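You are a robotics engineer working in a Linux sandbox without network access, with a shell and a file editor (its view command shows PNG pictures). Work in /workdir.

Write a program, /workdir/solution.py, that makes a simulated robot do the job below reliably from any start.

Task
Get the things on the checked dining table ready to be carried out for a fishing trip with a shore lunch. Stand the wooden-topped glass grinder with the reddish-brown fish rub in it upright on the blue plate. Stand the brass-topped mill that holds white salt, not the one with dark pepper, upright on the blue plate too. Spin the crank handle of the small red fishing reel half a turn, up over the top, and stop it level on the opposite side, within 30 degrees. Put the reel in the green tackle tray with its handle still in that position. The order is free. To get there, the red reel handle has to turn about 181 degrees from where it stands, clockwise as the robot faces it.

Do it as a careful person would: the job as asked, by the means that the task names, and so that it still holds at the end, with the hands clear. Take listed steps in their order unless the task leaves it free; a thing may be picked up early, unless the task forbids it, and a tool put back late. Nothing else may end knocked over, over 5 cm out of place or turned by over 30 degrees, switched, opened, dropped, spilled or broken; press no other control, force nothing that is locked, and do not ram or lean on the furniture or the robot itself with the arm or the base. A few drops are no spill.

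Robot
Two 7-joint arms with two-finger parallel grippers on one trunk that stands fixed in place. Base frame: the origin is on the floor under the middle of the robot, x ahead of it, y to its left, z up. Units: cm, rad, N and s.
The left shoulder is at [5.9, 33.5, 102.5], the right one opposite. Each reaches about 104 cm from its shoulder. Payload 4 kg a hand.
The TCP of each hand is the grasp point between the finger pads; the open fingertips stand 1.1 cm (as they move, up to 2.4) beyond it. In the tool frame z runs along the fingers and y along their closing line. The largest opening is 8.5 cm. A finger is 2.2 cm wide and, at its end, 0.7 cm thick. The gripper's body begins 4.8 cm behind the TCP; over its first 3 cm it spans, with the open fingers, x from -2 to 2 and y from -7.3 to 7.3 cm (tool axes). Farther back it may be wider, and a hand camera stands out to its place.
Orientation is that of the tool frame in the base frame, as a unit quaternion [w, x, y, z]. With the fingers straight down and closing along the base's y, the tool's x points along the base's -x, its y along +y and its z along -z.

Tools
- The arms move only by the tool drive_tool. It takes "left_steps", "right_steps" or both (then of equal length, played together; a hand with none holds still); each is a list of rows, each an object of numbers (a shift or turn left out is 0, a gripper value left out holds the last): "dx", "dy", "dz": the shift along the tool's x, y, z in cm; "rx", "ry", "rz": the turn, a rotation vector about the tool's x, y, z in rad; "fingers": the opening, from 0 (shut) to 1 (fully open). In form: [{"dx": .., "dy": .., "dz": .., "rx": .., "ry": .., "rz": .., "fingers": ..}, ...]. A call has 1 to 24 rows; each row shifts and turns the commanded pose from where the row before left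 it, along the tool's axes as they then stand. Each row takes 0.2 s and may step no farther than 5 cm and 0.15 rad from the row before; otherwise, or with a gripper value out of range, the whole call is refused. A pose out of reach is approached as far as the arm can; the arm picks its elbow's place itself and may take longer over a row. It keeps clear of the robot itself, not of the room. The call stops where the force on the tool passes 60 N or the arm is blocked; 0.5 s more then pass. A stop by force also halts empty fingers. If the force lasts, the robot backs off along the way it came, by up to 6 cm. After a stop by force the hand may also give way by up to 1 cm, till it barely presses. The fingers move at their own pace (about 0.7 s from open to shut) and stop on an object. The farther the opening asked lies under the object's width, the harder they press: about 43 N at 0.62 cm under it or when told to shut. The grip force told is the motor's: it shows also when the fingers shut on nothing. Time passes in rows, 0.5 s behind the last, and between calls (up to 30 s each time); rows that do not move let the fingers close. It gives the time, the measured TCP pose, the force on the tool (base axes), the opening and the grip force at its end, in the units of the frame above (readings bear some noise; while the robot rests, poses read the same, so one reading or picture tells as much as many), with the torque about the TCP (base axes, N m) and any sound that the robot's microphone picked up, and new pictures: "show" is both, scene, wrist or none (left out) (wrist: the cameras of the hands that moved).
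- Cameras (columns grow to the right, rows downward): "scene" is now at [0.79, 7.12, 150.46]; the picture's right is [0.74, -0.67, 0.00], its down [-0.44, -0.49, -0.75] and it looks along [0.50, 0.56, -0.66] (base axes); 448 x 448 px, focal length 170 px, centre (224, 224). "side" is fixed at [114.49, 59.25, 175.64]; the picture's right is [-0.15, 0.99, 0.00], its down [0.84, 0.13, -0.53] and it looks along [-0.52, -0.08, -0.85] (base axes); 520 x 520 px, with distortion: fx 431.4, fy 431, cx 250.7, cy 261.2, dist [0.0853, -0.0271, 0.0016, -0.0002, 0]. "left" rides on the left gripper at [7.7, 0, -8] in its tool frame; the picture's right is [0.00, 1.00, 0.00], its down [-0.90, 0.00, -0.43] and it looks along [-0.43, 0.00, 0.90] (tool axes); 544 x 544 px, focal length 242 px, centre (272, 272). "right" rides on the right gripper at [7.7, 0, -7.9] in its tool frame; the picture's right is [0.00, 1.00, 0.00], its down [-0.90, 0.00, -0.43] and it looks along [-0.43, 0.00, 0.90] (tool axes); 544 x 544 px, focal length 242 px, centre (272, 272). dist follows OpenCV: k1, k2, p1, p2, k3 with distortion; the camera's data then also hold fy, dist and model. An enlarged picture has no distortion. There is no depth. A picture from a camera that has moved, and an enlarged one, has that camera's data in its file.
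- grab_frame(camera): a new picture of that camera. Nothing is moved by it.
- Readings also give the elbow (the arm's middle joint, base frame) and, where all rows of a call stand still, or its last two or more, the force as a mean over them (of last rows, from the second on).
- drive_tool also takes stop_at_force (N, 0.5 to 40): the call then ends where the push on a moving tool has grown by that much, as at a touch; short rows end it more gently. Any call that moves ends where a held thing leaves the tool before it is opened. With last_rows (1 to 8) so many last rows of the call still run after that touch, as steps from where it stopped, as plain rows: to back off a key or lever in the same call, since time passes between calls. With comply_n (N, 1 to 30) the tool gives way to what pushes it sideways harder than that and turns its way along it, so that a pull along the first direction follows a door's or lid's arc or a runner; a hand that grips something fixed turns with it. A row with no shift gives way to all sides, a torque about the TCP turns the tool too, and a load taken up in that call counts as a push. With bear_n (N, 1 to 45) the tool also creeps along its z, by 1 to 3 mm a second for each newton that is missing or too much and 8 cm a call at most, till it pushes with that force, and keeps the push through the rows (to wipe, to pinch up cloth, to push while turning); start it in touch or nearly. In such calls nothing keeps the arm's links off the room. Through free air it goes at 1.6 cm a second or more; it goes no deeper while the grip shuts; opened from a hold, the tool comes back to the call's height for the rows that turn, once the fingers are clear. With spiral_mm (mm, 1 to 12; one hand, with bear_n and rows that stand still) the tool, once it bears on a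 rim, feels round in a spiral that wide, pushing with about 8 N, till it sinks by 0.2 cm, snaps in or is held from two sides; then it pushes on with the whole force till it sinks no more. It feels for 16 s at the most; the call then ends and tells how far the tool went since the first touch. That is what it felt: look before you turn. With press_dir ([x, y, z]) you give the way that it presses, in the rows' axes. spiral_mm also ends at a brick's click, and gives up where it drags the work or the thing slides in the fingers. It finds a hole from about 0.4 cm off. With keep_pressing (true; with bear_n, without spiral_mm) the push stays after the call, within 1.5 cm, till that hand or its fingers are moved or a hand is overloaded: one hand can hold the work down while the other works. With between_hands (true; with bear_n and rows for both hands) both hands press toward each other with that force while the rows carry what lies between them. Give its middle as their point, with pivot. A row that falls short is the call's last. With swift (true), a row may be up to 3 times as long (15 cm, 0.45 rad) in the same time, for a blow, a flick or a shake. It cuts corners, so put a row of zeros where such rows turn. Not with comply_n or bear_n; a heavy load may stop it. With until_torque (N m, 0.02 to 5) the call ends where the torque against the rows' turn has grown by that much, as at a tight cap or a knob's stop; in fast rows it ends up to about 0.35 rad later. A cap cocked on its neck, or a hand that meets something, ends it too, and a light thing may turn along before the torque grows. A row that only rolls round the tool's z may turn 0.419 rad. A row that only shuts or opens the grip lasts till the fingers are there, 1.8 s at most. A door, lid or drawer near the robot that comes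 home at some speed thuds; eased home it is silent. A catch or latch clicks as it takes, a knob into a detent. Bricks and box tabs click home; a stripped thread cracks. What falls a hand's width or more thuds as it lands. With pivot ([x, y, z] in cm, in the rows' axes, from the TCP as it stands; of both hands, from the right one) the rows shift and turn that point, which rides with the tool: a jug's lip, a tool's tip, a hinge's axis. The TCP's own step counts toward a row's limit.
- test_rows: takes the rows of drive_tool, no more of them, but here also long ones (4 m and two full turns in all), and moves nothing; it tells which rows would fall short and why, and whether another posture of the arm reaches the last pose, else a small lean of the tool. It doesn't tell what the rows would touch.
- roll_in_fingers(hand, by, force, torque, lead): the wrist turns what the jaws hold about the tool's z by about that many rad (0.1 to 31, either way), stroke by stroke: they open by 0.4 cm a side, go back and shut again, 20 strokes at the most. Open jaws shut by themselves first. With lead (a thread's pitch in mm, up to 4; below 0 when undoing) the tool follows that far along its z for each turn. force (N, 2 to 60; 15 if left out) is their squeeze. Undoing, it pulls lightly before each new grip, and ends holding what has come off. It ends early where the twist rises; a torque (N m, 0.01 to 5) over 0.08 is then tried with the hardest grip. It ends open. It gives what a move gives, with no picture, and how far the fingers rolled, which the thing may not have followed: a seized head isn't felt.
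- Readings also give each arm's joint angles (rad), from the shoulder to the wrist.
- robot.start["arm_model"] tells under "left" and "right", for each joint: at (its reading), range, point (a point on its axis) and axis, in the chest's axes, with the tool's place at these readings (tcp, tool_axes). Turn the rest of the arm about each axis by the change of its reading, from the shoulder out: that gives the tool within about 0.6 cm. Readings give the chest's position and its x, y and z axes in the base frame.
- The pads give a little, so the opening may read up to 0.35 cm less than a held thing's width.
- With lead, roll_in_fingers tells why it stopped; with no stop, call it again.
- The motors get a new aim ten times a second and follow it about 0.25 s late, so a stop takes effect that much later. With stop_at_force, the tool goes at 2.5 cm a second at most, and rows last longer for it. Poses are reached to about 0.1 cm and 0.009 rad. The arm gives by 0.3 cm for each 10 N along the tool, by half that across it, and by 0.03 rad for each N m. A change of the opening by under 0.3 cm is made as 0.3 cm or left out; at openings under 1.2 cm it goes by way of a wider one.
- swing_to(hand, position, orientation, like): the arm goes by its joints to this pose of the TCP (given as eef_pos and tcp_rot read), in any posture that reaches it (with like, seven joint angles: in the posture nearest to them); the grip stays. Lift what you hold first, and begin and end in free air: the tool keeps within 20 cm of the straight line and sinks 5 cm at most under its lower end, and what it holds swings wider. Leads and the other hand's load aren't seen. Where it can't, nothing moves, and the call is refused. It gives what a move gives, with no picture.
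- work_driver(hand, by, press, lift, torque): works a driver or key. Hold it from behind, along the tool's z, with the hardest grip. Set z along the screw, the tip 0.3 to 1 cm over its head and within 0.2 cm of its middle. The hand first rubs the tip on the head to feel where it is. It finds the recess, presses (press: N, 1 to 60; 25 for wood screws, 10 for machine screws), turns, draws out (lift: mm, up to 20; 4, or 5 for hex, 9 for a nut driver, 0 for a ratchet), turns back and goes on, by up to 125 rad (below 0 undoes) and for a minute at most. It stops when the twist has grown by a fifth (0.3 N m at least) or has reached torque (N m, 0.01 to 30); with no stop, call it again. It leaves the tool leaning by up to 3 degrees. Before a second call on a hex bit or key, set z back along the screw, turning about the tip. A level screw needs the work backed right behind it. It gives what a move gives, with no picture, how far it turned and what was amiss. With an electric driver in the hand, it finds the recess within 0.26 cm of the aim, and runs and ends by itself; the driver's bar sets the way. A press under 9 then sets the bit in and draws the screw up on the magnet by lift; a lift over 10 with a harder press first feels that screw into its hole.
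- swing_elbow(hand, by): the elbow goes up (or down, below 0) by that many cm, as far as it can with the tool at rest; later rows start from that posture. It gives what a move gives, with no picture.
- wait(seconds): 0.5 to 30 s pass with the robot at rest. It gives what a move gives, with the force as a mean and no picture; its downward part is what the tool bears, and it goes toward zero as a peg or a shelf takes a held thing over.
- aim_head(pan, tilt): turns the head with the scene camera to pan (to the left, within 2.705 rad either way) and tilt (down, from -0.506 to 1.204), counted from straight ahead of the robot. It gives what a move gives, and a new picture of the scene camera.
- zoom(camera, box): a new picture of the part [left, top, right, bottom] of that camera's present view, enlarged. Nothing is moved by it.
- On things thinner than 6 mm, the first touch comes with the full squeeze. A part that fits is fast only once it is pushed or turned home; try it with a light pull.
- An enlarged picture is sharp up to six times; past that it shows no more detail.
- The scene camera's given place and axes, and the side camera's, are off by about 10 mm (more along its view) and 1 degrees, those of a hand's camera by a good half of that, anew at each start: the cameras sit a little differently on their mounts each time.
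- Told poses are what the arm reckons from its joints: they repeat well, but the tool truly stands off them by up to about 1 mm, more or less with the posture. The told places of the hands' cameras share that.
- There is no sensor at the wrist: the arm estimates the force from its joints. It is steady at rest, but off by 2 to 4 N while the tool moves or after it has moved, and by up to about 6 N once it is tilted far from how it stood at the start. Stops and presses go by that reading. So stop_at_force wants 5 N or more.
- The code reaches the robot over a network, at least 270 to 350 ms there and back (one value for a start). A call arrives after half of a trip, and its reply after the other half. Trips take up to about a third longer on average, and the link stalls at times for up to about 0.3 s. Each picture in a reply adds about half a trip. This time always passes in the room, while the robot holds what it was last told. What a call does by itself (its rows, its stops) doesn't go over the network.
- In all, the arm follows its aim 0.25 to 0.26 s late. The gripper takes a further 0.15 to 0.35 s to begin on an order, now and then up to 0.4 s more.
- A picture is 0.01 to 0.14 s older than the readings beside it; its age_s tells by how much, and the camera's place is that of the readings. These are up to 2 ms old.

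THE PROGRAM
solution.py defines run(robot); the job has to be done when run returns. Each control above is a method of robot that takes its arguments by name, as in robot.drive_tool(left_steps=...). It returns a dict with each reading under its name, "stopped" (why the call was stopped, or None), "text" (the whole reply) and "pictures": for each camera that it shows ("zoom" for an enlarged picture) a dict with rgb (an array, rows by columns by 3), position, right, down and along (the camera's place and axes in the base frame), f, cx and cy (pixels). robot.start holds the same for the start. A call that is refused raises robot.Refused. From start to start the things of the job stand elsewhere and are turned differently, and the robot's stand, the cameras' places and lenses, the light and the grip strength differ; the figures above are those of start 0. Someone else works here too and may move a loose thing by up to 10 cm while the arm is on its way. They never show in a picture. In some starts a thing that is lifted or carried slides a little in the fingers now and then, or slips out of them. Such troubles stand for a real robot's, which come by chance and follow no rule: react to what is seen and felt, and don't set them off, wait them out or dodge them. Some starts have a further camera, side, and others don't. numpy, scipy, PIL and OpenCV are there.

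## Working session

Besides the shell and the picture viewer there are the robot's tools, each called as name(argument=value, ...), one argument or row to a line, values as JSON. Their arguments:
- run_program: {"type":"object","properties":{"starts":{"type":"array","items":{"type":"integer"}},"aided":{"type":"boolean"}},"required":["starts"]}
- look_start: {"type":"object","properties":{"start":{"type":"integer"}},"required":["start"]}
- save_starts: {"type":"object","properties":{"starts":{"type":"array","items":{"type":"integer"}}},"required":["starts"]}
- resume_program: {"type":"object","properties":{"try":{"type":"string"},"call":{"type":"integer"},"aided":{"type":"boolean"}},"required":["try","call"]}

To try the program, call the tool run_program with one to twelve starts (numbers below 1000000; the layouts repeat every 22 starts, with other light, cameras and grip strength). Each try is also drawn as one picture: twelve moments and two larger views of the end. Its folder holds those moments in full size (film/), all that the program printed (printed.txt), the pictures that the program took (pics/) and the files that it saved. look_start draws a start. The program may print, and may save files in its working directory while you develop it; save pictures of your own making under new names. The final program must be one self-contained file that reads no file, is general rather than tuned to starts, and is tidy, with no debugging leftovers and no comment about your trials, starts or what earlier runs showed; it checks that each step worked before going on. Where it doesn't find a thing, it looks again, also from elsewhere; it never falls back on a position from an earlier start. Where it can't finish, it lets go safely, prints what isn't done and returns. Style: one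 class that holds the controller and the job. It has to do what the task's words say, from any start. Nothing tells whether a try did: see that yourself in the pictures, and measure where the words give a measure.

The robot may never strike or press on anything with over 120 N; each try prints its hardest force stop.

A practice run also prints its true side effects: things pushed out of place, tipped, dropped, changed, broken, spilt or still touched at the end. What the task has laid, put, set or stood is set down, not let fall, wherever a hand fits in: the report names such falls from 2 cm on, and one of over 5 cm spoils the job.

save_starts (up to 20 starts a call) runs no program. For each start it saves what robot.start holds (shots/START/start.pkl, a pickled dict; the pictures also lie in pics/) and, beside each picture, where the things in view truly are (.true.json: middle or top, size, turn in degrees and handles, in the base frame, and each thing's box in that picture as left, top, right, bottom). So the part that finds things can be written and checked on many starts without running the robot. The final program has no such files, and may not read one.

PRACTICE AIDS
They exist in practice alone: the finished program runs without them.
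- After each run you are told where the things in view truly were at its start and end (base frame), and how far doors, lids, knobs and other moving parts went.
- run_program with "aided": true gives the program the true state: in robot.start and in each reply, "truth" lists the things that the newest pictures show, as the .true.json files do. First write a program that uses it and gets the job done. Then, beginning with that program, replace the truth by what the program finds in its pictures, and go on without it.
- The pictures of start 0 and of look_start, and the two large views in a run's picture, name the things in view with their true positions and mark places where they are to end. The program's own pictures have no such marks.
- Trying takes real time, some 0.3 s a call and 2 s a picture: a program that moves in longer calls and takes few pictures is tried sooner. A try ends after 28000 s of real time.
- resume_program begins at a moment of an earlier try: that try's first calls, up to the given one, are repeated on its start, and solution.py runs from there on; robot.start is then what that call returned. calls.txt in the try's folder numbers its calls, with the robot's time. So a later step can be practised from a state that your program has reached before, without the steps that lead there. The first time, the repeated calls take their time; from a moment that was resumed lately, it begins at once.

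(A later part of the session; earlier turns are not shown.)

run_program(
  starts=[0,1,2,4,5,6,7,9,10,12,13,14],
  aided=true,
)

```text
start 0: the program ran to its end; ended at 613 s after 332 calls; force stops 0; side effects: none; picture: runs/015_start0/film.png
truly, at the start (base frame, cm): spice grinder middle [55.0, 65.8, 81.8], turned 151.0 degrees; enamel plate middle [21.0, 89.9, 77.1], turned -137.0 degrees; brass salt mill middle [48.5, 91.2, 82.7], turned 37.0 degrees; red reel handle middle [56.3, 49.1, 80.0], turned to 88.9 degrees (shut 0.0, open 360.0); casting reel middle [59.0, 52.8, 79.3], turned -26.0 degrees; sorting tray middle [90.9, 33.0, 77.5], turned -31.0 degrees; pack of napkins middle [64.1, 77.7, 87.4], turned 42.0 degrees; pack of napkins middle [62.8, 79.0, 87.4], turned 42.0 degrees; candle glass middle [68.2, 66.1, 79.6], turned 45.0 degrees; napkin holder middle [62.2, 78.3, 84.5], turned 42.0 degrees; salt grinder middle [57.7, 85.4, 81.8], turned 65.0 degrees; pepper grinder middle [61.4, 89.7, 81.8], turned 65.0 degrees; mill stand middle [51.4, 93.4, 77.0], turned 37.0 degrees; brass pepper mill middle [54.3, 95.6, 82.7], turned 37.0 degrees
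truly, at the end (base frame, cm): spice grinder middle [22.0, 93.5, 82.3], turned 127.0 degrees; enamel plate middle [21.0, 89.9, 77.1], turned -137.0 degrees; brass salt mill middle [19.5, 86.9, 81.2], turned 37.0 degrees; red reel handle middle [89.9, 30.7, 80.4], turned to 270.4 degrees (shut 0.0, open 360.0); casting reel middle [91.8, 34.8, 79.7], turned -37.0 degrees; sorting tray middle [90.9, 33.0, 77.5], turned -32.0 degrees; brass pepper mill middle [54.3, 95.6, 82.7], turned 37.0 degrees; salt grinder middle [57.7, 85.4, 81.8], turned 65.0 degrees; mill stand middle [51.4, 93.4, 77.0], turned 37.0 degrees; pack of napkins middle [62.8, 79.0, 87.4], turned 42.0 degrees; pack of napkins middle [64.1, 77.7, 87.4], turned 42.0 degrees; pepper grinder middle [61.4, 89.7, 81.8], turned 65.0 degrees; napkin holder middle [62.2, 78.3, 84.5], turned 42.0 degrees
truly, parts that move: red reel handle turns from 0 (shut) to 360 (open) degrees: 88.9 at the start, 76.9 to 270.4 on the way, 270.4 at the end
 tray left cost 2.7 w 4.6 [65.8 45.5 80.5] tilt 32 head -49 -> [91.4 34.9 80.9] tilt 32 head -3
#183 319s track reel [66.1 45.3 76. ] q 0.83 yaw -81 crank 177 kq 0.61 ERR [0.03 0.12 0.04] true 269.9 moved 0.12
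#185 324s track reel [66.1 45.4 76. ] q 0.74 yaw -81 crank 177 kq 0.55 ERR [0.03 0.16 0.04] true 269.9 moved 0.04
#187 327s track reel [66.2 45.3 76. ] q 0.64 yaw -81 crank 177 kq 0.42 ERR [0.07 0.08 0.04] true 269.9 moved 0.08
#206 354s down reel stopped in row 12 (l -0.04
#209 359s track reel [91.6 34.9 76.4] q 0.76 yaw -35 crank 177 kq 0.63 ERR [-0.16  0.08  0.04] true 270.4 moved 0.15
#232 398s survey clutter 4859
      tray [90.8 33.1 76. ] q 0.85 yaw 149 ERR [-0.1   0.15  0.04]
      mill [19.3 87.  76. ] q 0.70 ERR [-0.21  0.08 -0.46]
      reel [91.7 34.9 76.4] q 0.57 yaw -36 crank 175 kq 0.66 ERR [-0.07  0.15  0.04] true 270.4
#252 437s survey clutter 4808
      tray [90.9 33.2 76. ] q 0.86 yaw 149 ERR [-0.03  0.15  0.04]
      mill [19.3 87.  76. ] q 0.70 ERR [-0.15  0.11 -0.46]
      grinder [21.9 93.6 76. ] q 0.82 ERR [-0.07  0.12 -0.46]
      reel [91.7 35.  76.4] q 0.56 yaw -36 crank 174 kq 0.61 ERR [-0.11  0.16  0.04] true 270.4
#272 480s survey clutter 4521
      tray [90.9 33.2 76. ] q 0.84 yaw 149 ERR [-0.03  0.21  0.04]
      mill [19.3 87.  76. ] q 0.71 ERR [-0.23  0.06 -0.46]
      grinder [21.9 93.6 76. ] q 0.83 ERR [-0.06  0.09 -0.46]
      reel [91.7 34.9 76.4] q 0.57 yaw -36 crank 176 kq 0.58 ERR [-0.05  0.09  0.04] true 270.4
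#292 524s survey clutter 4967
      tray [90.8 33.2 76. ] q 0.85 yaw 149 ERR [-0.1   0.2   0.04]
      mill [19.3 87.  76. ] q 0.72 ERR [-0.2   0.09 -0.46]
      grinder [21.9 93.6 76. ] q 0.86 ERR [-0.06  0.09 -0.46]
      reel [91.7 35.  76.4] q 0.56 yaw -35 crank 176 kq 0.59 ERR [-0.08  0.16  0.04] true 270.4
#312 569s survey clutter 4944
      tray [90.8 33.1 76. ] q 0.85 yaw 149 ERR [-0.05  0.14  0.04]
      mill [19.3 87.  76. ] q 0.72 ERR [-0.22  0.08 -0.46]
      grinder [21.9 93.6 76. ] q 0.86 ERR [-0.09  0.12 -0.46]
      reel [91.7 34.9 76.4] q 0.56 yaw -36 crank 176 kq 0.59 ERR [-0.06  0.12  0.04] true 270.4
#332 613s survey clutter 4655
      tray [90.9 33.2 76. ] q 0.85 yaw 148 ERR [-0.03  0.2   0.04]
      mill [19.2 87.  76. ] q 0.68 ERR [-0.26  0.09 -0.46]
      grinder [21.9 93.6 76. ] q 0.87 ERR [-0.06  0.09 -0.46]
      reel [91.7 35.  76.4] q 0.57 yaw -36 crank 175 kq 0.63 ERR [-0.07  0.16  0.04] true 270.4
Not done: the grinder isn't on the plate; the salt mill isn't on the plate.

start 1: the program ran to its end; ended at 523 s after 297 calls; force stops 0; side effects: none; picture: runs/015_start1/film.png
truly, at the start (base frame, cm): spice grinder middle [81.4, 4.4, 81.8], turned 12.0 degrees; enamel plate middle [66.7, 39.9, 77.1], turned -143.0 degrees; brass salt mill middle [95.0, 26.3, 82.7], turned -8.0 degrees; red reel handle middle [90.4, -20.2, 80.0], turned to 88.9 degrees (shut 0.0, open 360.0); casting reel middle [92.1, -16.0, 79.3], turned -11.0 degrees; sorting tray middle [72.6, -29.7, 77.5], turned 5.0 degrees
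truly, at the end (base frame, cm): spice grinder middle [70.8, 40.4, 82.3], turned -4.0 degrees; enamel plate middle [66.7, 39.9, 77.1], turned -143.0 degrees; brass salt mill middle [63.8, 40.4, 81.2], turned -36.0 degrees; red reel handle middle [59.5, -72.5, 79.9], turned to 83.8 degrees (shut 0.0, open 360.0); casting reel middle [63.2, -70.0, 79.3], turned -45.0 degrees; sorting tray middle [72.6, -29.7, 77.5], turned 5.0 degrees; crankbait lure middle [88.0, -61.0, 77.1], turned -18.0 degrees; crankbait lure middle [87.9, -67.8, 77.1], turned -22.0 degrees
truly, parts that move: red reel handle turns from 0 (shut) to 360 (open) degrees: 88.9 at the start, 83.8 to 88.9 on the way, 83.8 at the end; fly box lid turns from 0 (shut) to 110 (open) degrees: -0 at the start, -0 to -0 on the way, -0 at the end

#146 230s track reel [ 64.9 -60.9  76. ] q 0.77 yaw -21 crank -2 kq 0.60 ERR [-0.38 -0.02 -0.04] true 88.3 moved 0.11
#147 230s crank plan right cost 1.7 pitch 15 side -1 [-66.  -6.]
#149 234s track reel [ 64.9 -61.1  76. ] q 0.71 yaw -22 crank -2 kq 0.56 ERR [-0.38 -0.21 -0.04] true 88.3 moved 0.19
#153 239s track reel [ 68.8 -62.4  76. ] q 0.22 yaw 11 crank 25 kq 0.00 ERR [ 5.62  7.57 -0.04] true 83.8 moved 4.11
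Looking anew, since the reel isn't where it was expected.
#177 280s survey clutter 4009
      plate [66.8 39.7 76. ] q 0.61 ERR [ 0.06 -0.23 -0.04]
      tray [ 72.6 -29.7  76. ] q 0.93 yaw 5 ERR [-0.04  0.01 -0.04]
      mill [63.9 40.3 76.5] q 0.79 ERR [ 0.11 -0.12 -0.04]
      grinder [70.9 40.1 76.5] q 0.75 ERR [ 0.13 -0.28 -0.04]
#197 321s survey clutter 4106
      plate [66.7 39.7 76. ] q 0.62 ERR [ 0.02 -0.24 -0.04]
      tray [ 72.5 -29.8  76. ] q 0.93 yaw 5 ERR [-0.07 -0.05 -0.04]
      mill [63.9 40.2 76.5] q 0.79 ERR [ 0.11 -0.15 -0.04]
      grinder [70.9 40.1 76.5] q 0.74 ERR [ 0.06 -0.29 -0.04]
#217 360s survey clutter 4080
      plate [66.8 39.7 76. ] q 0.61 ERR [ 0.09 -0.16 -0.04]
      tray [ 72.6 -29.8  76. ] q 0.93 yaw 5 ERR [-0.04 -0.07 -0.04]
      mill [64.  40.3 76.5] q 0.79 ERR [ 0.15 -0.12 -0.04]
      grinder [70.9 40.1 76.5] q 0.74 ERR [ 0.09 -0.26 -0.04]
#237 398s survey clutter 4361
      plate [66.8 39.7 76. ] q 0.62 ERR [ 0.09 -0.21 -0.04]
      tray [ 72.6 -29.7  76. ] q 0.93 yaw 5 ERR [-0.04  0.02 -0.04]
      mill [63.9 40.3 76.5] q 0.79 ERR [ 0.14 -0.12 -0.04]
      grinder [70.9 40.2 76.5] q 0.74 ERR [ 0.09 -0.24 -0.04]
#257 438s survey clutter 4049
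      plate [66.8 39.6 76. ] q 0.62 ERR [ 0.05 -0.27 -0.04]
      tray [ 72.6 -29.8  76. ] q 0.93 yaw 5 ERR [-0.04 -0.08 -0.04]
      mill [63.9 40.2 76.5] q 0.79 ERR [ 0.14 -0.16 -0.04]
      grinder [70.9 40.1 76.5] q 0.74 ERR [ 0.09 -0.26 -0.04]
#277 481s survey clutter 4072
      plate [66.8 39.7 76. ] q 0.62 ERR [ 0.06 -0.24 -0.04]
      tray [ 72.5 -29.8  76. ] q 0.93 yaw 5 ERR [-0.08 -0.06 -0.04]
      mill [63.9 40.2 76.5] q 0.79 ERR [ 0.14 -0.16 -0.04]
      grinder [70.9 40.1 76.5] q 0.75 ERR [ 0.09 -0.29 -0.04]
#297 522s survey clutter 4078
      plate [66.7 39.7 76. ] q 0.62 ERR [ 0.05 -0.24 -0.04]
      tray [ 72.6 -29.8  76. ] q 0.93 yaw 5 ERR [-0.01 -0.05 -0.04]
      mill [63.9 40.3 76.5] q 0.79 ERR [ 0.14 -0.12 -0.04]
      grinder [70.9 40.1 76.5] q 0.74 ERR [ 0.06 -0.32 -0.04]
Not done: the reel's handle isn't turned; the reel isn't in the tray.

start 2: the program ran to its end; ended at 387 s after 230 calls; force stops 0; side effects: none; picture: runs/015_start2/film.png
truly, at the start (base frame, cm): spice grinder middle [74.1, 14.5, 81.8], turned -21.0 degrees; enamel plate middle [81.1, 44.6, 77.1], turned 179.0 degrees; brass salt mill middle [98.8, 34.3, 82.7], turned -8.0 degrees; red reel handle middle [74.0, 3.0, 80.0], turned to 88.9 degrees (shut 0.0, open 360.0); casting reel middle [70.0, 0.9, 79.3], turned 128.0 degrees; sorting tray middle [73.5, -30.7, 77.5], turned -78.0 degrees
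truly, at the end (base frame, cm): spice grinder middle [84.8, 45.1, 82.3], turned 3.0 degrees; enamel plate middle [81.1, 44.6, 77.1], turned 179.0 degrees; brass salt mill middle [77.9, 44.0, 81.2], turned -9.0 degrees; red reel handle middle [75.6, -28.9, 80.3], turned to 275.9 degrees (shut 0.0, open 360.0); casting reel middle [71.6, -31.1, 79.7], turned 108.0 degrees; sorting tray middle [73.5, -30.7, 77.5], turned -78.0 degrees; crankbait lure middle [88.0, -66.0, 77.1], turned -18.0 degrees
truly, parts that move: red reel handle turns from 0 (shut) to 360 (open) degrees: 88.9 at the start, 87.8 to 275.9 on the way, 275.9 at the end
 -1 [18. 66.]
#103 170s track reel [70.2  1.  75.9] q 0.74 yaw 129 crank -3 kq 0.41 ERR [ 0.17  0.07 -0.06] true 88.9 moved 0.17
#107 176s track reel [70.2  1.1 75.9] q 0.69 yaw 128 crank 5 kq 0.50 ERR [ 0.21  0.18 -0.06] true 88.9 moved 0.12
#110 182s knob 1.48 20.7
#111 185s stroke 0.76 [-1.1, -1.9, 0.4]
#116 192s track reel [70.2  0.9 75.9] q 0.67 yaw 129 crank 45 kq 0.47 ERR [ 0.15  0.06 -0.06] true 130.4 moved 0.23
#119 198s knob 1.48 21.1
#120 202s stroke 0.78 [0.1, -1.3, 3.8]
#125 208s track reel [70.2  0.7 75.9] q 0.68 yaw 132 crank 82 kq 0.47 ERR [ 0.15  0.04 -0.06] true 171.6 moved 0.11
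#128 214s knob 1.44 21.2
#129 217s stroke 0.86 [-1.1, 0.2, 3.0]
#134 223s track reel [70.4  0.7 75.9] q 0.72 yaw 135 crank 123 kq 0.52 ERR [ 0.16  0.14 -0.06] true 219.7 moved 0.11
#137 230s knob 1.44 21.5
#138 234s stroke 0.49 [-2.3, -1.7, -0.2]
#143 240s track reel [70.4  0.7 75.9] q 0.74 yaw 135 crank 152 kq 0.60 ERR [ 0.14  0.17 -0.06] true 246.9 moved 0.11
#146 247s knob 1.48 21.2
#147 250s stroke 0.49 [-0.2, -3.0, 2.0]
#152 256s track reel [70.5  0.7 75.9] q 0.68 yaw 135 crank 178 kq 0.54 ERR [ 0.11  0.27 -0.06] true 275.3 moved 0.08
#157 269s plan reel tray right cost 1.1 w 4.6 [70.3  0.7 80.4] tilt 17 head -12 -> [ 71.4 -30.9  80.8] tilt 17 head -51
#159 274s track reel [70.4  0.4 75.9] q 0.72 yaw 134 crank 178 kq 0.63 ERR [ 0.   -0.03 -0.06] true 275.3 moved 0.32
#161 278s track reel [70.4  0.4 75.9] q 0.68 yaw 134 crank 178 kq 0.71 ERR [ 0.    0.01 -0.06] true 275.3 moved 0.04
#163 281s track reel [70.4  0.4 75.9] q 0.74 yaw 134 crank 178 kq 0.63 ERR [ 0.    0.04 -0.06] true 275.3 moved 0.04
#184 308s down reel stopped in row 10 (r 0.04
#187 312s track reel [ 71.6 -31.1  76.3] q 0.69 yaw 108 crank 178 kq 0.77 ERR [-0.02  0.05 -0.06] true 275.9 moved 0.04
#210 347s survey clutter 5112
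      tray [ 73.5 -30.6  75.9] q 0.88 yaw 102 ERR [ 0.    0.07 -0.06]
      mill [78.2 44.1 75.9] q 0.69 ERR [ 0.33  0.08 -0.56]
      grinder [85.1 45.  75.9] q 0.76 ERR [ 0.29 -0.11 -0.56]
      reel [ 71.7 -31.2  76.3] q 0.53 yaw 108 crank 187 kq 0.73 ERR [ 0.09 -0.05 -0.06] true 275.9
#230 387s survey clutter 4117
      plate [81.  44.4 75.9] q 0.61 ERR [-0.1  -0.19 -0.06]
      tray [ 73.5 -30.6  75.9] q 0.88 yaw 102 ERR [ 0.03  0.07 -0.06]
      mill [78.1 44.  76.4] q 0.73 ERR [ 0.23  0.01 -0.06]
      grinder [84.9 44.9 76.4] q 0.80 ERR [ 0.14 -0.21 -0.06]
      reel [ 71.7 -31.1  76.3] q 0.53 yaw 108 crank 186 kq 0.73 ERR [ 0.08  0.04 -0.06] true 275.9
All is done.

start 4: the program ran to its end; ended at 583 s after 320 calls; force stops 0; side effects: none; picture: runs/015_start4/film.png
truly, at the start (base frame, cm): spice grinder middle [25.8, 106.4, 81.8], turned -66.0 degrees; enamel plate middle [31.8, 83.3, 77.1], turned 130.0 degrees; brass salt mill middle [45.7, 101.2, 82.7], turned 37.0 degrees; red reel handle middle [55.5, 63.3, 80.0], turned to 88.9 degrees (shut 0.0, open 360.0); casting reel middle [52.2, 60.2, 79.3], turned 143.0 degrees; sorting tray middle [82.2, 63.0, 77.5], turned -77.0 degrees
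truly, at the end (base frame, cm): spice grinder middle [33.8, 86.8, 82.3], turned -42.0 degrees; enamel plate middle [31.8, 83.3, 77.1], turned 130.0 degrees; brass salt mill middle [29.5, 81.3, 81.2], turned 50.0 degrees; red reel handle middle [84.8, 64.1, 80.3], turned to 274.9 degrees (shut 0.0, open 360.0); casting reel middle [80.5, 62.8, 79.7], turned 96.0 degrees; sorting tray middle [82.3, 63.0, 77.5], turned -77.0 degrees; brass pepper mill middle [51.4, 105.5, 82.7], turned 37.0 degrees; salt grinder middle [54.8, 95.4, 81.8], turned 65.0 degrees; mill stand middle [48.5, 103.4, 77.0], turned 37.0 degrees; pack of napkins middle [60.0, 88.9, 87.4], turned 42.0 degrees; pack of napkins middle [61.3, 87.6, 87.4], turned 42.0 degrees; pepper grinder middle [58.6, 99.6, 81.8], turned 65.0 degrees
truly, parts that move: red reel handle turns from 0 (shut) to 360 (open) degrees: 88.9 at the start, 88.9 to 274.9 on the way, 274.9 at the end; fly box lid turns from 0 (shut) to 110 (open) degrees: -0 at the start, -0 to -0 on the way, -0 at the end
3 60.2 76. ] q 0.67 yaw 143 crank 180 kq 0.61 ERR [ 0.06 -0.01  0.02] true 273.3 moved 0.00
#174 274s down reel stopped in row 10 (l -0.0
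#177 278s track reel [80.5 62.7 76.4] q 0.71 yaw 97 crank 180 kq 0.67 ERR [ 0.01 -0.12  0.02] true 274.9 moved 0.08
#200 316s survey clutter 6370
      tray [82.4 63.2 76. ] q 0.84 yaw 103 ERR [0.14 0.16 0.02]
      mill [29.4 81.3 76. ] q 0.68 ERR [-0.09  0.03 -0.48]
      grinder [33.9 86.7 76. ] q 0.75 ERR [ 0.07 -0.08 -0.48]
      reel [80.5 62.9 76.4] q 0.53 yaw 96 crank 183 kq 0.58 ERR [-0.04  0.11  0.02] true 274.9
#220 358s survey clutter 6149
      tray [82.3 63.1 76. ] q 0.85 yaw 103 ERR [0.01 0.14 0.02]
      mill [29.5 81.3 76. ] q 0.68 ERR [ 0.02  0.03 -0.48]
      grinder [33.9 86.8 76. ] q 0.74 ERR [ 0.09 -0.04 -0.48]
      reel [80.5 62.9 76.4] q 0.54 yaw 96 crank 180 kq 0.58 ERR [-0.03  0.11  0.02] true 274.9
#240 402s survey clutter 6333
      tray [82.4 63.  76. ] q 0.84 yaw 102 ERR [0.13 0.04 0.02]
      mill [29.4 81.3 76. ] q 0.69 ERR [-0.09  0.04 -0.48]
      grinder [33.9 86.8 76. ] q 0.76 ERR [ 0.06 -0.04 -0.48]
      reel [80.4 62.8 76.4] q 0.52 yaw 96 crank 182 kq 0.54 ERR [-0.05  0.04  0.02] true 274.9
#260 446s survey clutter 6359
      tray [82.5 63.1 76. ] q 0.84 yaw 103 ERR [0.19 0.14 0.02]
      mill [29.4 81.4 76. ] q 0.68 ERR [-0.05  0.08 -0.48]
      grinder [33.9 86.8 76. ] q 0.74 ERR [ 0.06 -0.05 -0.48]
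      reel [80.5 62.9 76.4] q 0.55 yaw 96 crank 180 kq 0.57 ERR [-0.04  0.11  0.02] true 274.9
#280 492s survey clutter 6417
      tray [82.3 63.2 76. ] q 0.85 yaw 103 ERR [0.02 0.16 0.02]
      mill [29.5 81.3 76. ] q 0.68 ERR [-0.01  0.01 -0.48]
      grinder [33.9 86.7 76. ] q 0.75 ERR [ 0.09 -0.06 -0.48]
      reel [80.5 62.9 76.4] q 0.54 yaw 96 crank 180 kq 0.56 ERR [-0.04  0.14  0.02] true 274.9
#300 537s survey clutter 6195
      tray [82.5 63.2 76. ] q 0.84 yaw 103 ERR [0.17 0.19 0.02]
      mill [29.5 81.3 76. ] q 0.69 ERR [-0.01 -0.01 -0.48]
      grinder [33.9 86.7 76. ] q 0.74 ERR [ 0.08 -0.06 -0.48]
      reel [80.4 62.9 76.4] q 0.55 yaw 96 crank 180 kq 0.60 ERR [-0.05  0.11  0.02] true 274.9
#320 583s survey clutter 6371
      tray [82.5 63.1 76. ] q 0.84 yaw 103 ERR [0.2  0.12 0.02]
      mill [29.5 81.3 76. ] q 0.68 ERR [-0.03 -0.01 -0.48]
      grinder [33.9 86.7 76. ] q 0.74 ERR [ 0.08 -0.08 -0.48]
      reel [80.5 62.9 76.4] q 0.54 yaw 96 crank 181 kq 0.60 ERR [-0.03  0.08  0.02] true 274.9
Not done: the grinder isn't on the plate; the salt mill isn't on the plate.

start 5: the program ran to its end; ended at 360 s after 210 calls; force stops 0; side effects: none; picture: runs/015_start5/film.png
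truly, at the start (base frame, cm): spice grinder middle [84.9, 8.2, 81.8], turned -38.0 degrees; enamel plate middle [66.5, 41.4, 77.1], turned -66.0 degrees; brass salt mill middle [98.8, 26.4, 82.7], turned -8.0 degrees; red reel handle middle [81.8, -15.6, 80.0], turned to 88.9 degrees (shut 0.0, open 360.0); casting reel middle [83.0, -11.3, 79.3], turned -5.0 degrees; sorting tray middle [73.2, -28.4, 77.5], turned -6.0 degrees
truly, at the end (base frame, cm): spice grinder middle [70.4, 42.0, 82.3], turned -63.0 degrees; enamel plate middle [66.5, 41.4, 77.1], turned -66.0 degrees; brass salt mill middle [63.4, 41.9, 81.2], turned -33.0 degrees; red reel handle middle [68.8, -29.7, 80.3], turned to 278.7 degrees (shut 0.0, open 360.0); casting reel middle [73.1, -28.4, 79.7], turned -84.0 degrees; sorting tray middle [73.2, -28.4, 77.5], turned -6.0 degrees; crankbait lure middle [88.0, -56.0, 77.1], turned -18.0 degrees; crankbait lure middle [87.9, -62.8, 77.1], turned -22.0 degrees
truly, parts that move: red reel handle turns from 0 (shut) to 360 (open) degrees: 88.9 at the start, 88.9 to 278.7 on the way, 278.7 at the end
 track reel [ 83.1 -11.2  76. ] q 0.84 yaw -6 crank 1 kq 0.66 ERR [ 0.14  0.06 -0.04] true 88.9 moved 0.14
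#114 196s track reel [ 83.1 -11.2  76. ] q 0.78 yaw -8 crank 5 kq 0.68 ERR [ 0.1   0.06 -0.04] true 88.9 moved 0.04
#117 202s knob 1.44 18.6
#118 205s stroke 0.61 [0.2, -1.0, -0.5]
#123 212s track reel [ 83.1 -11.1  76. ] q 0.84 yaw -8 crank 37 kq 0.73 ERR [ 0.04  0.18 -0.04] true 121.1 moved 0.12
#126 218s knob 1.44 19.1
#127 222s stroke 0.62 [0.6, -2.5, -1.1]
#132 228s track reel [ 83.3 -11.1  76. ] q 0.83 yaw -7 crank 70 kq 0.69 ERR [-0.08  0.18 -0.04] true 153.5 moved 0.19
#135 234s knob 1.44 19.5
#136 238s stroke 0.64 [-1.3, -2.9, 1.0]
#141 244s track reel [ 83.5 -11.2  76. ] q 0.81 yaw -7 crank 106 kq 0.62 ERR [ 0.05  0.14 -0.04] true 188.3 moved 0.23
#144 250s knob 1.44 17.2
#145 253s stroke 0.65 [-1.7, -1.9, 1.3]
#150 261s track reel [ 83.4 -11.   76. ] q 0.80 yaw -9 crank 141 kq 0.44 ERR [ 0.04  0.12 -0.04] true 231.8 moved 0.22
#153 268s knob 1.48 17.3
#154 271s stroke 0.68 [-0.4, -1.3, -0.8]
#159 278s track reel [ 83.5 -10.8  76. ] q 0.79 yaw -11 crank 178 kq 0.44 ERR [-0.03  0.21 -0.04] true 278.2 moved 0.19
#161 280s plan reel tray right cost 2.0 w 4.6 [ 83.2 -10.9  80.4] tilt 23 head 13 -> [ 73.  -28.1  80.8] tilt 23 head -60
#163 286s track reel [ 83.6 -10.9  76. ] q 0.72 yaw -10 crank 178 kq 0.53 ERR [ 0.05  0.1  -0.04] true 278.2 moved 0.14
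#165 290s track reel [ 83.6 -10.9  76. ] q 0.60 yaw -10 crank 178 kq 0.50 ERR [ 0.05  0.1  -0.04] true 278.2 moved 0.00
#167 293s track reel [ 83.5 -10.9  76. ] q 0.74 yaw -9 crank 178 kq 0.22 ERR [ 0.01  0.14 -0.04] true 278.2 moved 0.05
#180 308s load reel [ 74.9 -25.5  80.3] q 0.41 yaw -72 crank 178 kq 0.36 ERR [0.08 0.03 0.02] true 278.4 gap 4.56 shift [ 0.01  0.02 -0.05] turn [0. 0. 0.]
#182 310s load reel [ 73.2 -28.3  80.1] q 0.41 yaw -84 crank 178 kq 0.29 ERR [ 0.09  0.13 -0.  ] true 278.4 gap 4.56 shift [-0.   -0.02  0.06] turn [ 0.  1. -0.]
#184 316s down reel stopped in row 10 (r 0.02
#187 320s track reel [ 73.2 -28.4  76.4] q 0.66 yaw -84 crank 178 kq 0.59 ERR [ 0.06 -0.04 -0.04] true 278.7 moved 0.08
#210 359s survey clutter 3526
      plate [66.5 41.4 76. ] q 0.63 ERR [-0.01  0.03 -0.04]
      tray [ 73.2 -28.4  76. ] q 0.87 yaw -6 ERR [-0.01  0.03 -0.04]
      mill [63.5 41.8 76.5] q 0.78 ERR [ 0.1  -0.07 -0.04]
      grinder [70.5 41.8 76.5] q 0.80 ERR [ 0.07 -0.17 -0.04]
      reel [ 73.2 -28.5  76.4] q 0.61 yaw -84 crank 184 kq 0.70 ERR [ 0.09 -0.11 -0.04] true 278.7
All is done.

start 6: the program ran to its end; ended at 769 s after 390 calls; force stops 0; side effects: none; picture: runs/015_start6/film.png
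truly, at the start (base frame, cm): spice grinder middle [79.5, 11.0, 81.8], turned -128.0 degrees; enamel plate middle [73.1, 40.6, 77.1], turned 140.0 degrees; brass salt mill middle [98.8, 26.8, 82.7], turned -8.0 degrees; red reel handle middle [70.1, -1.8, 80.0], turned to 88.9 degrees (shut 0.0, open 360.0); casting reel middle [67.8, 2.1, 79.3], turned 42.0 degrees; sorting tray middle [89.5, -37.0, 77.5], turned -107.0 degrees
truly, at the end (base frame, cm): spice grinder middle [77.1, 41.0, 82.3], turned -114.0 degrees; enamel plate middle [73.1, 40.6, 77.1], turned 140.0 degrees; brass salt mill middle [70.0, 40.3, 81.2], turned 16.0 degrees; red reel handle middle [77.7, -3.0, 78.3], turned to 285.2 degrees (shut 0.0, open 360.0); casting reel middle [76.8, 1.4, 79.1], turned -173.0 degrees; sorting tray middle [89.5, -37.0, 77.5], turned -107.0 degrees; crankbait lure middle [88.0, -56.0, 77.1], turned -18.0 degrees; crankbait lure middle [87.9, -62.8, 77.1], turned -22.0 degrees
truly, parts that move: red reel handle turns from 0 (shut) to 360 (open) degrees: 88.9 at the start, 88.9 to 295.2 on the way, 285.2 at the end
 [64.9 16.8 80.5] tilt 17 head 70
#317 612s track reel [74.7  1.3 76. ] q 0.75 yaw 11 crank -75 kq 0.49 ERR [0.21 0.03 0.41] true 284.8 moved 0.04
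#319 616s track reel [74.6  1.3 76. ] q 0.67 yaw 12 crank -75 kq 0.48 ERR [ 0.13 -0.05  0.41] true 284.8 moved 0.11
#321 620s track reel [74.7  1.1 76. ] q 0.54 yaw 11 crank -75 kq 0.43 ERR [ 0.17 -0.16  0.41] true 284.8 moved 0.12
Looking anew, since the fingers didn't close on the reel.
  #325 ['left hand out of reach, approached as far as the arm can: row 3 (row 3: joint 4 at its end (1 is at the shoulder); short by 3.2 cm and 0.0 rad)']
#346 663s survey clutter 3416
      plate [73.1 40.5 76. ] q 0.60 ERR [-0.02 -0.07  0.01]
      tray [ 89.7 -37.   76. ] q 0.90 yaw 74 ERR [0.22 0.   0.01]
      mill [70.  40.3 76.5] q 0.78 ERR [0.02 0.01 0.01]
      grinder [77.1 40.8 76.5] q 0.81 ERR [-0.04 -0.19  0.01]
      reel [75.2  1.4 76. ] q 0.48 yaw 11 crank -73 kq 0.42 ERR [0.22 0.09 0.41] true 285.8
#346 663s crank plan None
#347 663s plan reel None right cost 3.7 w 4.6 [75.   1.3 80.5] tilt 21 head 11 -> [ 64.7 -16.   80.5] tilt 21 head 0
#349 680s track reel [74.8  1.6 76. ] q 0.54 yaw 10 crank -73 kq 0.14 ERR [-0.19  0.32  0.41] true 285.8 moved 0.47
#351 684s track reel [74.8  1.7 76. ] q 0.70 yaw 10 crank -73 kq 0.00 ERR [-0.23  0.36  0.41] true 285.8 moved 0.05
#353 687s track reel [74.9  2.  76. ] q 0.70 yaw 13 crank -73 kq 0.00 ERR [-0.08  0.73  0.41] true 285.8 moved 0.40
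Looking anew, since the fingers didn't close on the reel.
#378 731s survey clutter 4449
      tray [ 89.7 -37.1  76. ] q 0.90 yaw 74 ERR [ 0.24 -0.05  0.01]
      mill [70.  40.3 76. ] q 0.73 ERR [ 0.04  0.03 -0.49]
      grinder [77.1 40.9 76. ] q 0.79 ERR [ 0.04 -0.07 -0.49]
      reel [76.1  1.4 76. ] q 0.47 yaw 10 crank -76 kq 0.43 ERR [0.26 0.02 0.41] true 284.7
#378 731s crank plan None
#379 731s plan reel None left cost 2.1 w 4.6 [75.8  1.5 80.5] tilt 23 head -14 -> [64.8  8.2 80.5] tilt 23 head -44
#381 749s track reel [75.8  1.4 76. ] q 0.51 yaw 10 crank -76 kq 0.60 ERR [0.04 0.02 0.41] true 284.7 moved 0.22
#383 753s track reel [75.8  1.2 76. ] q 0.49 yaw 10 crank -76 kq 0.47 ERR [ 0.04 -0.17  0.41] true 284.7 moved 0.19
#385 757s track reel [75.9  1.1 76. ] q 0.58 yaw 10 crank -76 kq 0.39 ERR [ 0.01 -0.32  0.41] true 284.7 moved 0.17
Looking anew, since the fingers didn't close on the reel.
Not done: the grinder isn't on the plate; the salt mill isn't on the plate; the reel's handle isn't turned; the reel isn't in the tray.

start 7: the program ran to its end; ended at 434 s after 243 calls; force stops 0; side effects: none; picture: runs/015_start7/film.png
truly, at the start (base frame, cm): spice grinder middle [78.5, 4.2, 81.8], turned 165.0 degrees; enamel plate middle [66.0, 26.2, 77.1], turned 20.0 degrees; brass salt mill middle [98.8, 9.3, 82.7], turned -8.0 degrees; red reel handle middle [64.4, -32.0, 80.0], turned to 88.9 degrees (shut 0.0, open 360.0); casting reel middle [68.5, -33.8, 79.3], turned -103.0 degrees; sorting tray middle [67.3, -59.1, 77.5], turned 94.0 degrees
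truly, at the end (base frame, cm): spice grinder middle [69.0, 29.1, 82.3], turned 164.0 degrees; enamel plate middle [66.0, 26.2, 77.1], turned 20.0 degrees; brass salt mill middle [63.5, 24.1, 81.2], turned 48.0 degrees; red reel handle middle [65.7, -55.0, 80.3], turned to 275.0 degrees (shut 0.0, open 360.0); casting reel middle [67.5, -59.1, 79.7], turned -168.0 degrees; sorting tray middle [67.3, -59.1, 77.5], turned 94.0 degrees; crankbait lure middle [88.0, -66.0, 77.1], turned -18.0 degrees; crankbait lure middle [87.9, -72.8, 77.1], turned -22.0 degrees
truly, parts that move: red reel handle turns from 0 (shut) to 360 (open) degrees: 88.9 at the start, 88.9 to 310.2 on the way, 275 at the end
59 ERR [ 0.14 -0.12 -0.05]
      tray [ 67.4 -59.2  75.9] q 0.92 yaw 94 ERR [ 0.14 -0.07 -0.05]
      mill [63.6 24.1 76.4] q 0.82 ERR [ 0.13 -0.01 -0.05]
      grinder [69.  28.9 76.4] q 0.82 ERR [ 0.02 -0.17 -0.05]
      reel [ 70.8 -34.6  75.9] q 0.69 yaw -103 crank 219 kq 0.61 ERR [ 0.11  0.09 -0.05] true 309.8
#175 308s crank plan right cost 0.4 pitch 0 side 1 [-30.  30.]
#177 324s track reel [ 70.7 -34.8  75.9] q 0.81 yaw -104 crank 219 kq 0.61 ERR [-0.04 -0.13 -0.05] true 309.8 moved 0.27
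#181 330s track reel [ 70.7 -34.7  75.9] q 0.82 yaw -104 crank 217 kq 0.48 ERR [ 0.04  0.02 -0.05] true 309.8 moved 0.17
#184 339s knob 1.48 21.4
#185 342s stroke -0.65 [0.1, 1.8, -2.9]
#190 349s track reel [ 70.7 -34.6  75.9] q 0.86 yaw -104 crank 178 kq 0.46 ERR [ 0.04  0.06 -0.05] true 274.0 moved 0.04
#192 351s plan reel tray right cost 0.7 w 4.6 [ 70.6 -34.7  80.5] tilt 11 head 24 -> [ 67.3 -59.1  80.9] tilt 11 head -40
#194 356s track reel [ 70.8 -34.6  75.9] q 0.65 yaw -103 crank 178 kq 0.59 ERR [ 0.11  0.06 -0.05] true 274.0 moved 0.08
#196 360s track reel [ 70.8 -34.6  75.9] q 0.65 yaw -103 crank 178 kq 0.52 ERR [ 0.08  0.06 -0.05] true 274.0 moved 0.04
#198 363s track reel [ 70.8 -34.6  75.9] q 0.82 yaw -103 crank 178 kq 0.41 ERR [ 0.11  0.06 -0.05] true 274.0 moved 0.04
#209 376s load reel [ 68.6 -50.4  80.1] q 0.46 yaw -145 crank 178 kq 0.51 ERR [ 0.14 -0.27 -0.05] true 274.8 gap 4.56 shift [0.11 0.   0.02] turn [-0.  1.  0.]
#211 378s load reel [ 68.2 -53.6  80.2] q 0.40 yaw -153 crank 178 kq 0.56 ERR [-0.02 -0.13 -0.14] true 274.8 gap 4.56 shift [0.   0.   0.04] turn [ 0.  1. -0.]
#213 380s load reel [ 67.8 -57.1  80.2] q 0.41 yaw -162 crank 178 kq 0.58 ERR [ 0.05 -0.21  0.01] true 274.9 gap 4.56 shift [ 0.13 -0.01 -0.08] turn [-0.  1.  0.]
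#215 382s load reel [ 67.5 -59.4  80.3] q 0.40 yaw -168 crank 178 kq 0.53 ERR [ 0.   -0.3   0.05] true 274.9 gap 4.56 shift [ 0.18 -0.01 -0.02] turn [-0.  2.  0.]
#217 388s down reel stopped in row 10 (r -0.01
#220 392s track reel [ 67.5 -59.1  76.3] q 0.61 yaw -167 crank 178 kq 0.54 ERR [ 0.01 -0.03 -0.05] true 275.0 moved 0.08
#243 433s survey clutter 4123
      plate [66.2 26.2 75.9] q 0.61 ERR [ 0.16 -0.03 -0.05]
      tray [ 67.3 -59.   75.9] q 0.87 yaw 94 ERR [ 0.    0.08 -0.05]
      mill [63.6 24.1 76.4] q 0.83 ERR [ 0.12 -0.01 -0.05]
      grinder [69.  28.9 76.4] q 0.82 ERR [ 0.02 -0.18 -0.05]
      reel [ 67.6 -59.   76.3] q 0.62 yaw -167 crank 178 kq 0.51 ERR [ 0.1   0.09 -0.05] true 275.0
All is done.

start 9: the program ran to its end; ended at 621 s after 368 calls; force stops 0; side effects: none; picture: runs/015_start9/film.png
truly, at the start (base frame, cm): spice grinder middle [71.9, 14.3, 81.8], turned 2.0 degrees; enamel plate middle [69.5, 49.9, 77.1], turned -164.0 degrees; brass salt mill middle [91.8, 31.3, 82.7], turned -8.0 degrees; red reel handle middle [89.3, -14.3, 80.0], turned to 88.9 degrees (shut 0.0, open 360.0); casting reel middle [85.4, -16.6, 79.3], turned 132.0 degrees; sorting tray middle [84.5, -35.6, 77.5], turned -20.0 degrees
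truly, at the end (base frame, cm): spice grinder middle [73.4, 50.8, 82.3], turned 41.0 degrees; enamel plate middle [69.5, 49.9, 77.1], turned -164.0 degrees; brass salt mill middle [66.8, 48.1, 81.2], turned 20.0 degrees; red reel handle middle [66.4, -54.2, 79.5], turned to 300.4 degrees (shut 0.0, open 360.0); casting reel middle [64.9, -58.5, 79.3], turned 152.0 degrees; sorting tray middle [84.5, -35.6, 77.5], turned -20.0 degrees; crankbait lure middle [88.0, -56.0, 77.1], turned -18.0 degrees; crankbait lure middle [87.9, -62.8, 77.1], turned -22.0 degrees
truly, parts that move: red reel handle turns from 0 (shut) to 360 (open) degrees: 88.9 at the start, 65.3 to 300.4 on the way, 300.4 at the end
1 kq 0.63 ERR [-0.    0.14 -0.02] true 273.5 moved 0.04
#212 332s plan reel tray right cost 2.0 w 4.6 [ 64.9 -58.4  80.5] tilt 17 head 56 -> [ 82.  -34.6  80.9] tilt 17 head -18
#214 336s track reel [ 65.  -58.4  76. ] q 0.77 yaw 146 crank 181 kq 0.69 ERR [ 0.04  0.03 -0.02] true 273.5 moved 0.12
#216 339s track reel [ 64.9 -58.4  76. ] q 0.78 yaw 145 crank 181 kq 0.70 ERR [-0.08 -0.01 -0.02] true 273.5 moved 0.12
#218 343s track reel [ 65.  -58.4  76. ] q 0.71 yaw 146 crank 181 kq 0.65 ERR [-0.04  0.03 -0.02] true 273.5 moved 0.05
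  #224 stopped: stopped in row 5 (right hand): the held thing left the tool; the commanded pose is now the measured one
Looking anew, since the right hand didn't get there (stopped in row 5 (right hand): the held thing left the tool; the commanded pose is now the measured one).
#248 389s survey clutter 5161
      tray [ 84.5 -35.5  76. ] q 0.92 yaw 160 ERR [ 0.03  0.09 -0.02]
      mill [66.7 48.3 76. ] q 0.73 ERR [-0.06  0.2  -0.52]
      grinder [73.4 50.8 76. ] q 0.79 ERR [-0.01 -0.02 -0.52]
#268 425s survey clutter 4882
      tray [ 84.6 -35.5  76. ] q 0.91 yaw 161 ERR [ 0.09  0.08 -0.02]
      mill [66.7 48.4 76. ] q 0.73 ERR [-0.06  0.27 -0.52]
      grinder [73.4 50.8 76. ] q 0.80 ERR [ 0.   -0.04 -0.52]
#288 465s survey clutter 4966
      tray [ 84.6 -35.5  76. ] q 0.92 yaw 160 ERR [ 0.05  0.1  -0.02]
      mill [66.8 48.3 76. ] q 0.73 ERR [-0.02  0.24 -0.52]
      grinder [73.4 50.8 76. ] q 0.80 ERR [ 0.03  0.04 -0.52]
#308 503s survey clutter 4978
      tray [ 84.5 -35.5  76. ] q 0.92 yaw 160 ERR [ 0.04  0.1  -0.02]
      mill [66.7 48.3 76. ] q 0.74 ERR [-0.06  0.24 -0.52]
      grinder [73.4 50.8 76. ] q 0.79 ERR [ 0.03  0.03 -0.52]
#328 541s survey clutter 4943
      tray [ 84.5 -35.5  76. ] q 0.92 yaw 160 ERR [ 0.04  0.09 -0.02]
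      mill [66.7 48.3 76. ] q 0.75 ERR [-0.09  0.2  -0.52]
      grinder [73.4 50.8 76. ] q 0.79 ERR [ 0.03  0.03 -0.52]
#348 580s survey clutter 4989
      tray [ 84.4 -35.6  76. ] q 0.92 yaw 160 ERR [-0.06  0.02 -0.02]
      mill [66.8 48.3 76. ] q 0.74 ERR [-0.02  0.2  -0.52]
      grinder [73.4 50.8 76. ] q 0.79 ERR [ 0.02  0.03 -0.52]
#368 620s survey clutter 5154
      tray [ 84.6 -35.5  76. ] q 0.92 yaw 160 ERR [ 0.08  0.13 -0.02]
      mill [66.8 48.3 76. ] q 0.75 ERR [-0.04  0.17 -0.52]
      grinder [73.4 50.8 76. ] q 0.78 ERR [-0.04  0.03 -0.52]
Not done: the grinder isn't on the plate; the salt mill isn't on the plate; the reel's handle isn't turned; the reel isn't in the tray.

start 10: the program ran to its end; ended at 321 s after 199 calls; force stops 0; side effects: none; picture: runs/015_start10/film.png
truly, at the start (base frame, cm): spice grinder middle [81.5, 2.3, 81.8], turned 168.0 degrees; enamel plate middle [68.8, 33.9, 77.1], turned -41.0 degrees; brass salt mill middle [98.8, 27.2, 82.7], turned -8.0 degrees; red reel handle middle [61.9, -28.0, 80.0], turned to 90.0 degrees (shut 0.0, open 360.0); casting reel middle [57.4, -27.1, 79.4], turned 90.0 degrees; sorting tray middle [93.8, -30.1, 77.5], turned 76.0 degrees
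truly, at the end (base frame, cm): spice grinder middle [72.8, 34.1, 82.3], turned 153.0 degrees; enamel plate middle [68.8, 33.9, 77.1], turned -41.0 degrees; brass salt mill middle [65.9, 33.2, 81.2], turned 27.0 degrees; red reel handle middle [94.3, -32.2, 80.4], turned to 271.6 degrees (shut 0.0, open 360.0); casting reel middle [94.2, -36.7, 79.7], turned 167.0 degrees; sorting tray middle [93.8, -30.1, 77.5], turned 75.0 degrees; crankbait lure middle [88.0, -51.0, 77.1], turned -18.0 degrees; crankbait lure middle [87.9, -57.8, 77.1], turned -22.0 degrees
truly, parts that move: red reel handle turns from 0 (shut) to 360 (open) degrees: 90 at the start, 90 to 271.6 on the way, 271.6 at the end
72.9 34.  76.5] q 0.81 ERR [ 0.07 -0.07  0.02] moved 0.00
#58 104s plan mill plate left cost 2.5 w 6.9 [98.8 27.1 81.9] tilt 63 head 0 -> [65.7 33.  80.6] tilt 63 head 36
#60 109s track mill [98.9 27.1 77.9] q 0.66 ERR [ 0.14 -0.06 -0.11] moved 0.17
#62 114s track mill [98.9 27.  77.9] q 0.64 ERR [ 0.11 -0.17 -0.11] moved 0.12
#64 117s track mill [98.9 27.  77.9] q 0.58 ERR [ 0.07 -0.17 -0.11] moved 0.04
#101 157s down mill stopped in row 10 (l -0.11
#104 160s track mill [66.  33.4 76.5] q 0.73 ERR [0.1  0.15 0.02] moved 0.19
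#108 177s crank plan right cost 0.1 pitch 0 side -1 [-30.  30.]
#110 181s track reel [ 57.6 -27.   76. ] q 0.75 yaw 90 crank -2 kq 0.63 ERR [0.17 0.07 0.02] true 90.0 moved 0.08
#114 186s track reel [ 57.5 -27.1  76. ] q 0.67 yaw 89 crank -0 kq 0.70 ERR [0.13 0.04 0.02] true 90.0 moved 0.05
#117 192s knob 1.44 25.7
#118 196s stroke 1.05 [1.2, -1.2, 2.9]
#123 202s track reel [ 57.5 -27.   76. ] q 0.74 yaw 89 crank 61 kq 0.72 ERR [ 0.19 -0.02  0.02] true 145.8 moved 0.05
#126 208s knob 1.48 26.2
#127 211s stroke 1.04 [2.6, -2.4, 3.1]
#132 217s track reel [ 57.6 -27.1  76. ] q 0.74 yaw 91 crank 114 kq 0.75 ERR [0.07 0.1  0.02] true 205.5 moved 0.11
#135 223s knob 1.44 26.0
#136 228s stroke 1.16 [-0.7, -0.6, 0.4]
#141 234s track reel [ 57.6 -27.1  76. ] q 0.65 yaw 91 crank 181 kq 0.69 ERR [0.04 0.16 0.02] true 271.3 moved 0.08
#143 237s plan reel tray right cost 4.5 w 4.6 [ 57.6 -26.7  80.4] tilt 35 head -89 -> [ 94.3 -35.4  80.8] tilt 35 head -12
#145 241s track reel [ 57.6 -27.1  76. ] q 0.64 yaw 91 crank 181 kq 0.64 ERR [0.04 0.2  0.02] true 271.3 moved 0.04
#147 245s track reel [ 57.7 -27.1  76. ] q 0.76 yaw 91 crank 181 kq 0.72 ERR [0.08 0.16 0.02] true 271.3 moved 0.05
#149 248s track reel [ 57.6 -27.1  76. ] q 0.72 yaw 91 crank 181 kq 0.75 ERR [0.04 0.16 0.02] true 271.3 moved 0.04
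#166 269s container tray [ 93.5 -31.2  76. ] q 0.93 yaw 75 ERR [-0.32 -1.1   0.02] unmoved 0.49 moved 1.21
#173 280s down reel stopped in row 11 (r 0.01
#176 283s track reel [ 94.3 -36.8  76.4] q 0.51 yaw 168 crank 181 kq 0.73 ERR [ 0.06 -0.11  0.02] true 271.6 moved 0.30
#199 320s survey clutter 4352
      plate [68.8 33.9 76. ] q 0.64 ERR [0.   0.01 0.02]
      tray [ 94.  -30.2  76. ] q 0.85 yaw 76 ERR [ 0.2  -0.06  0.02]
      mill [66.  33.1 76.5] q 0.77 ERR [ 0.1  -0.08  0.02]
      grinder [72.8 34.  76.5] q 0.77 ERR [ 0.03 -0.11  0.02]
      reel [ 94.2 -36.7  76.4] q 0.53 yaw 168 crank 179 kq 0.63 ERR [-0.05 -0.04  0.02] true 271.6
All is done.

start 12: the program ran to its end; ended at 336 s after 207 calls; force stops 0; side effects: none; picture: runs/015_start12/film.png
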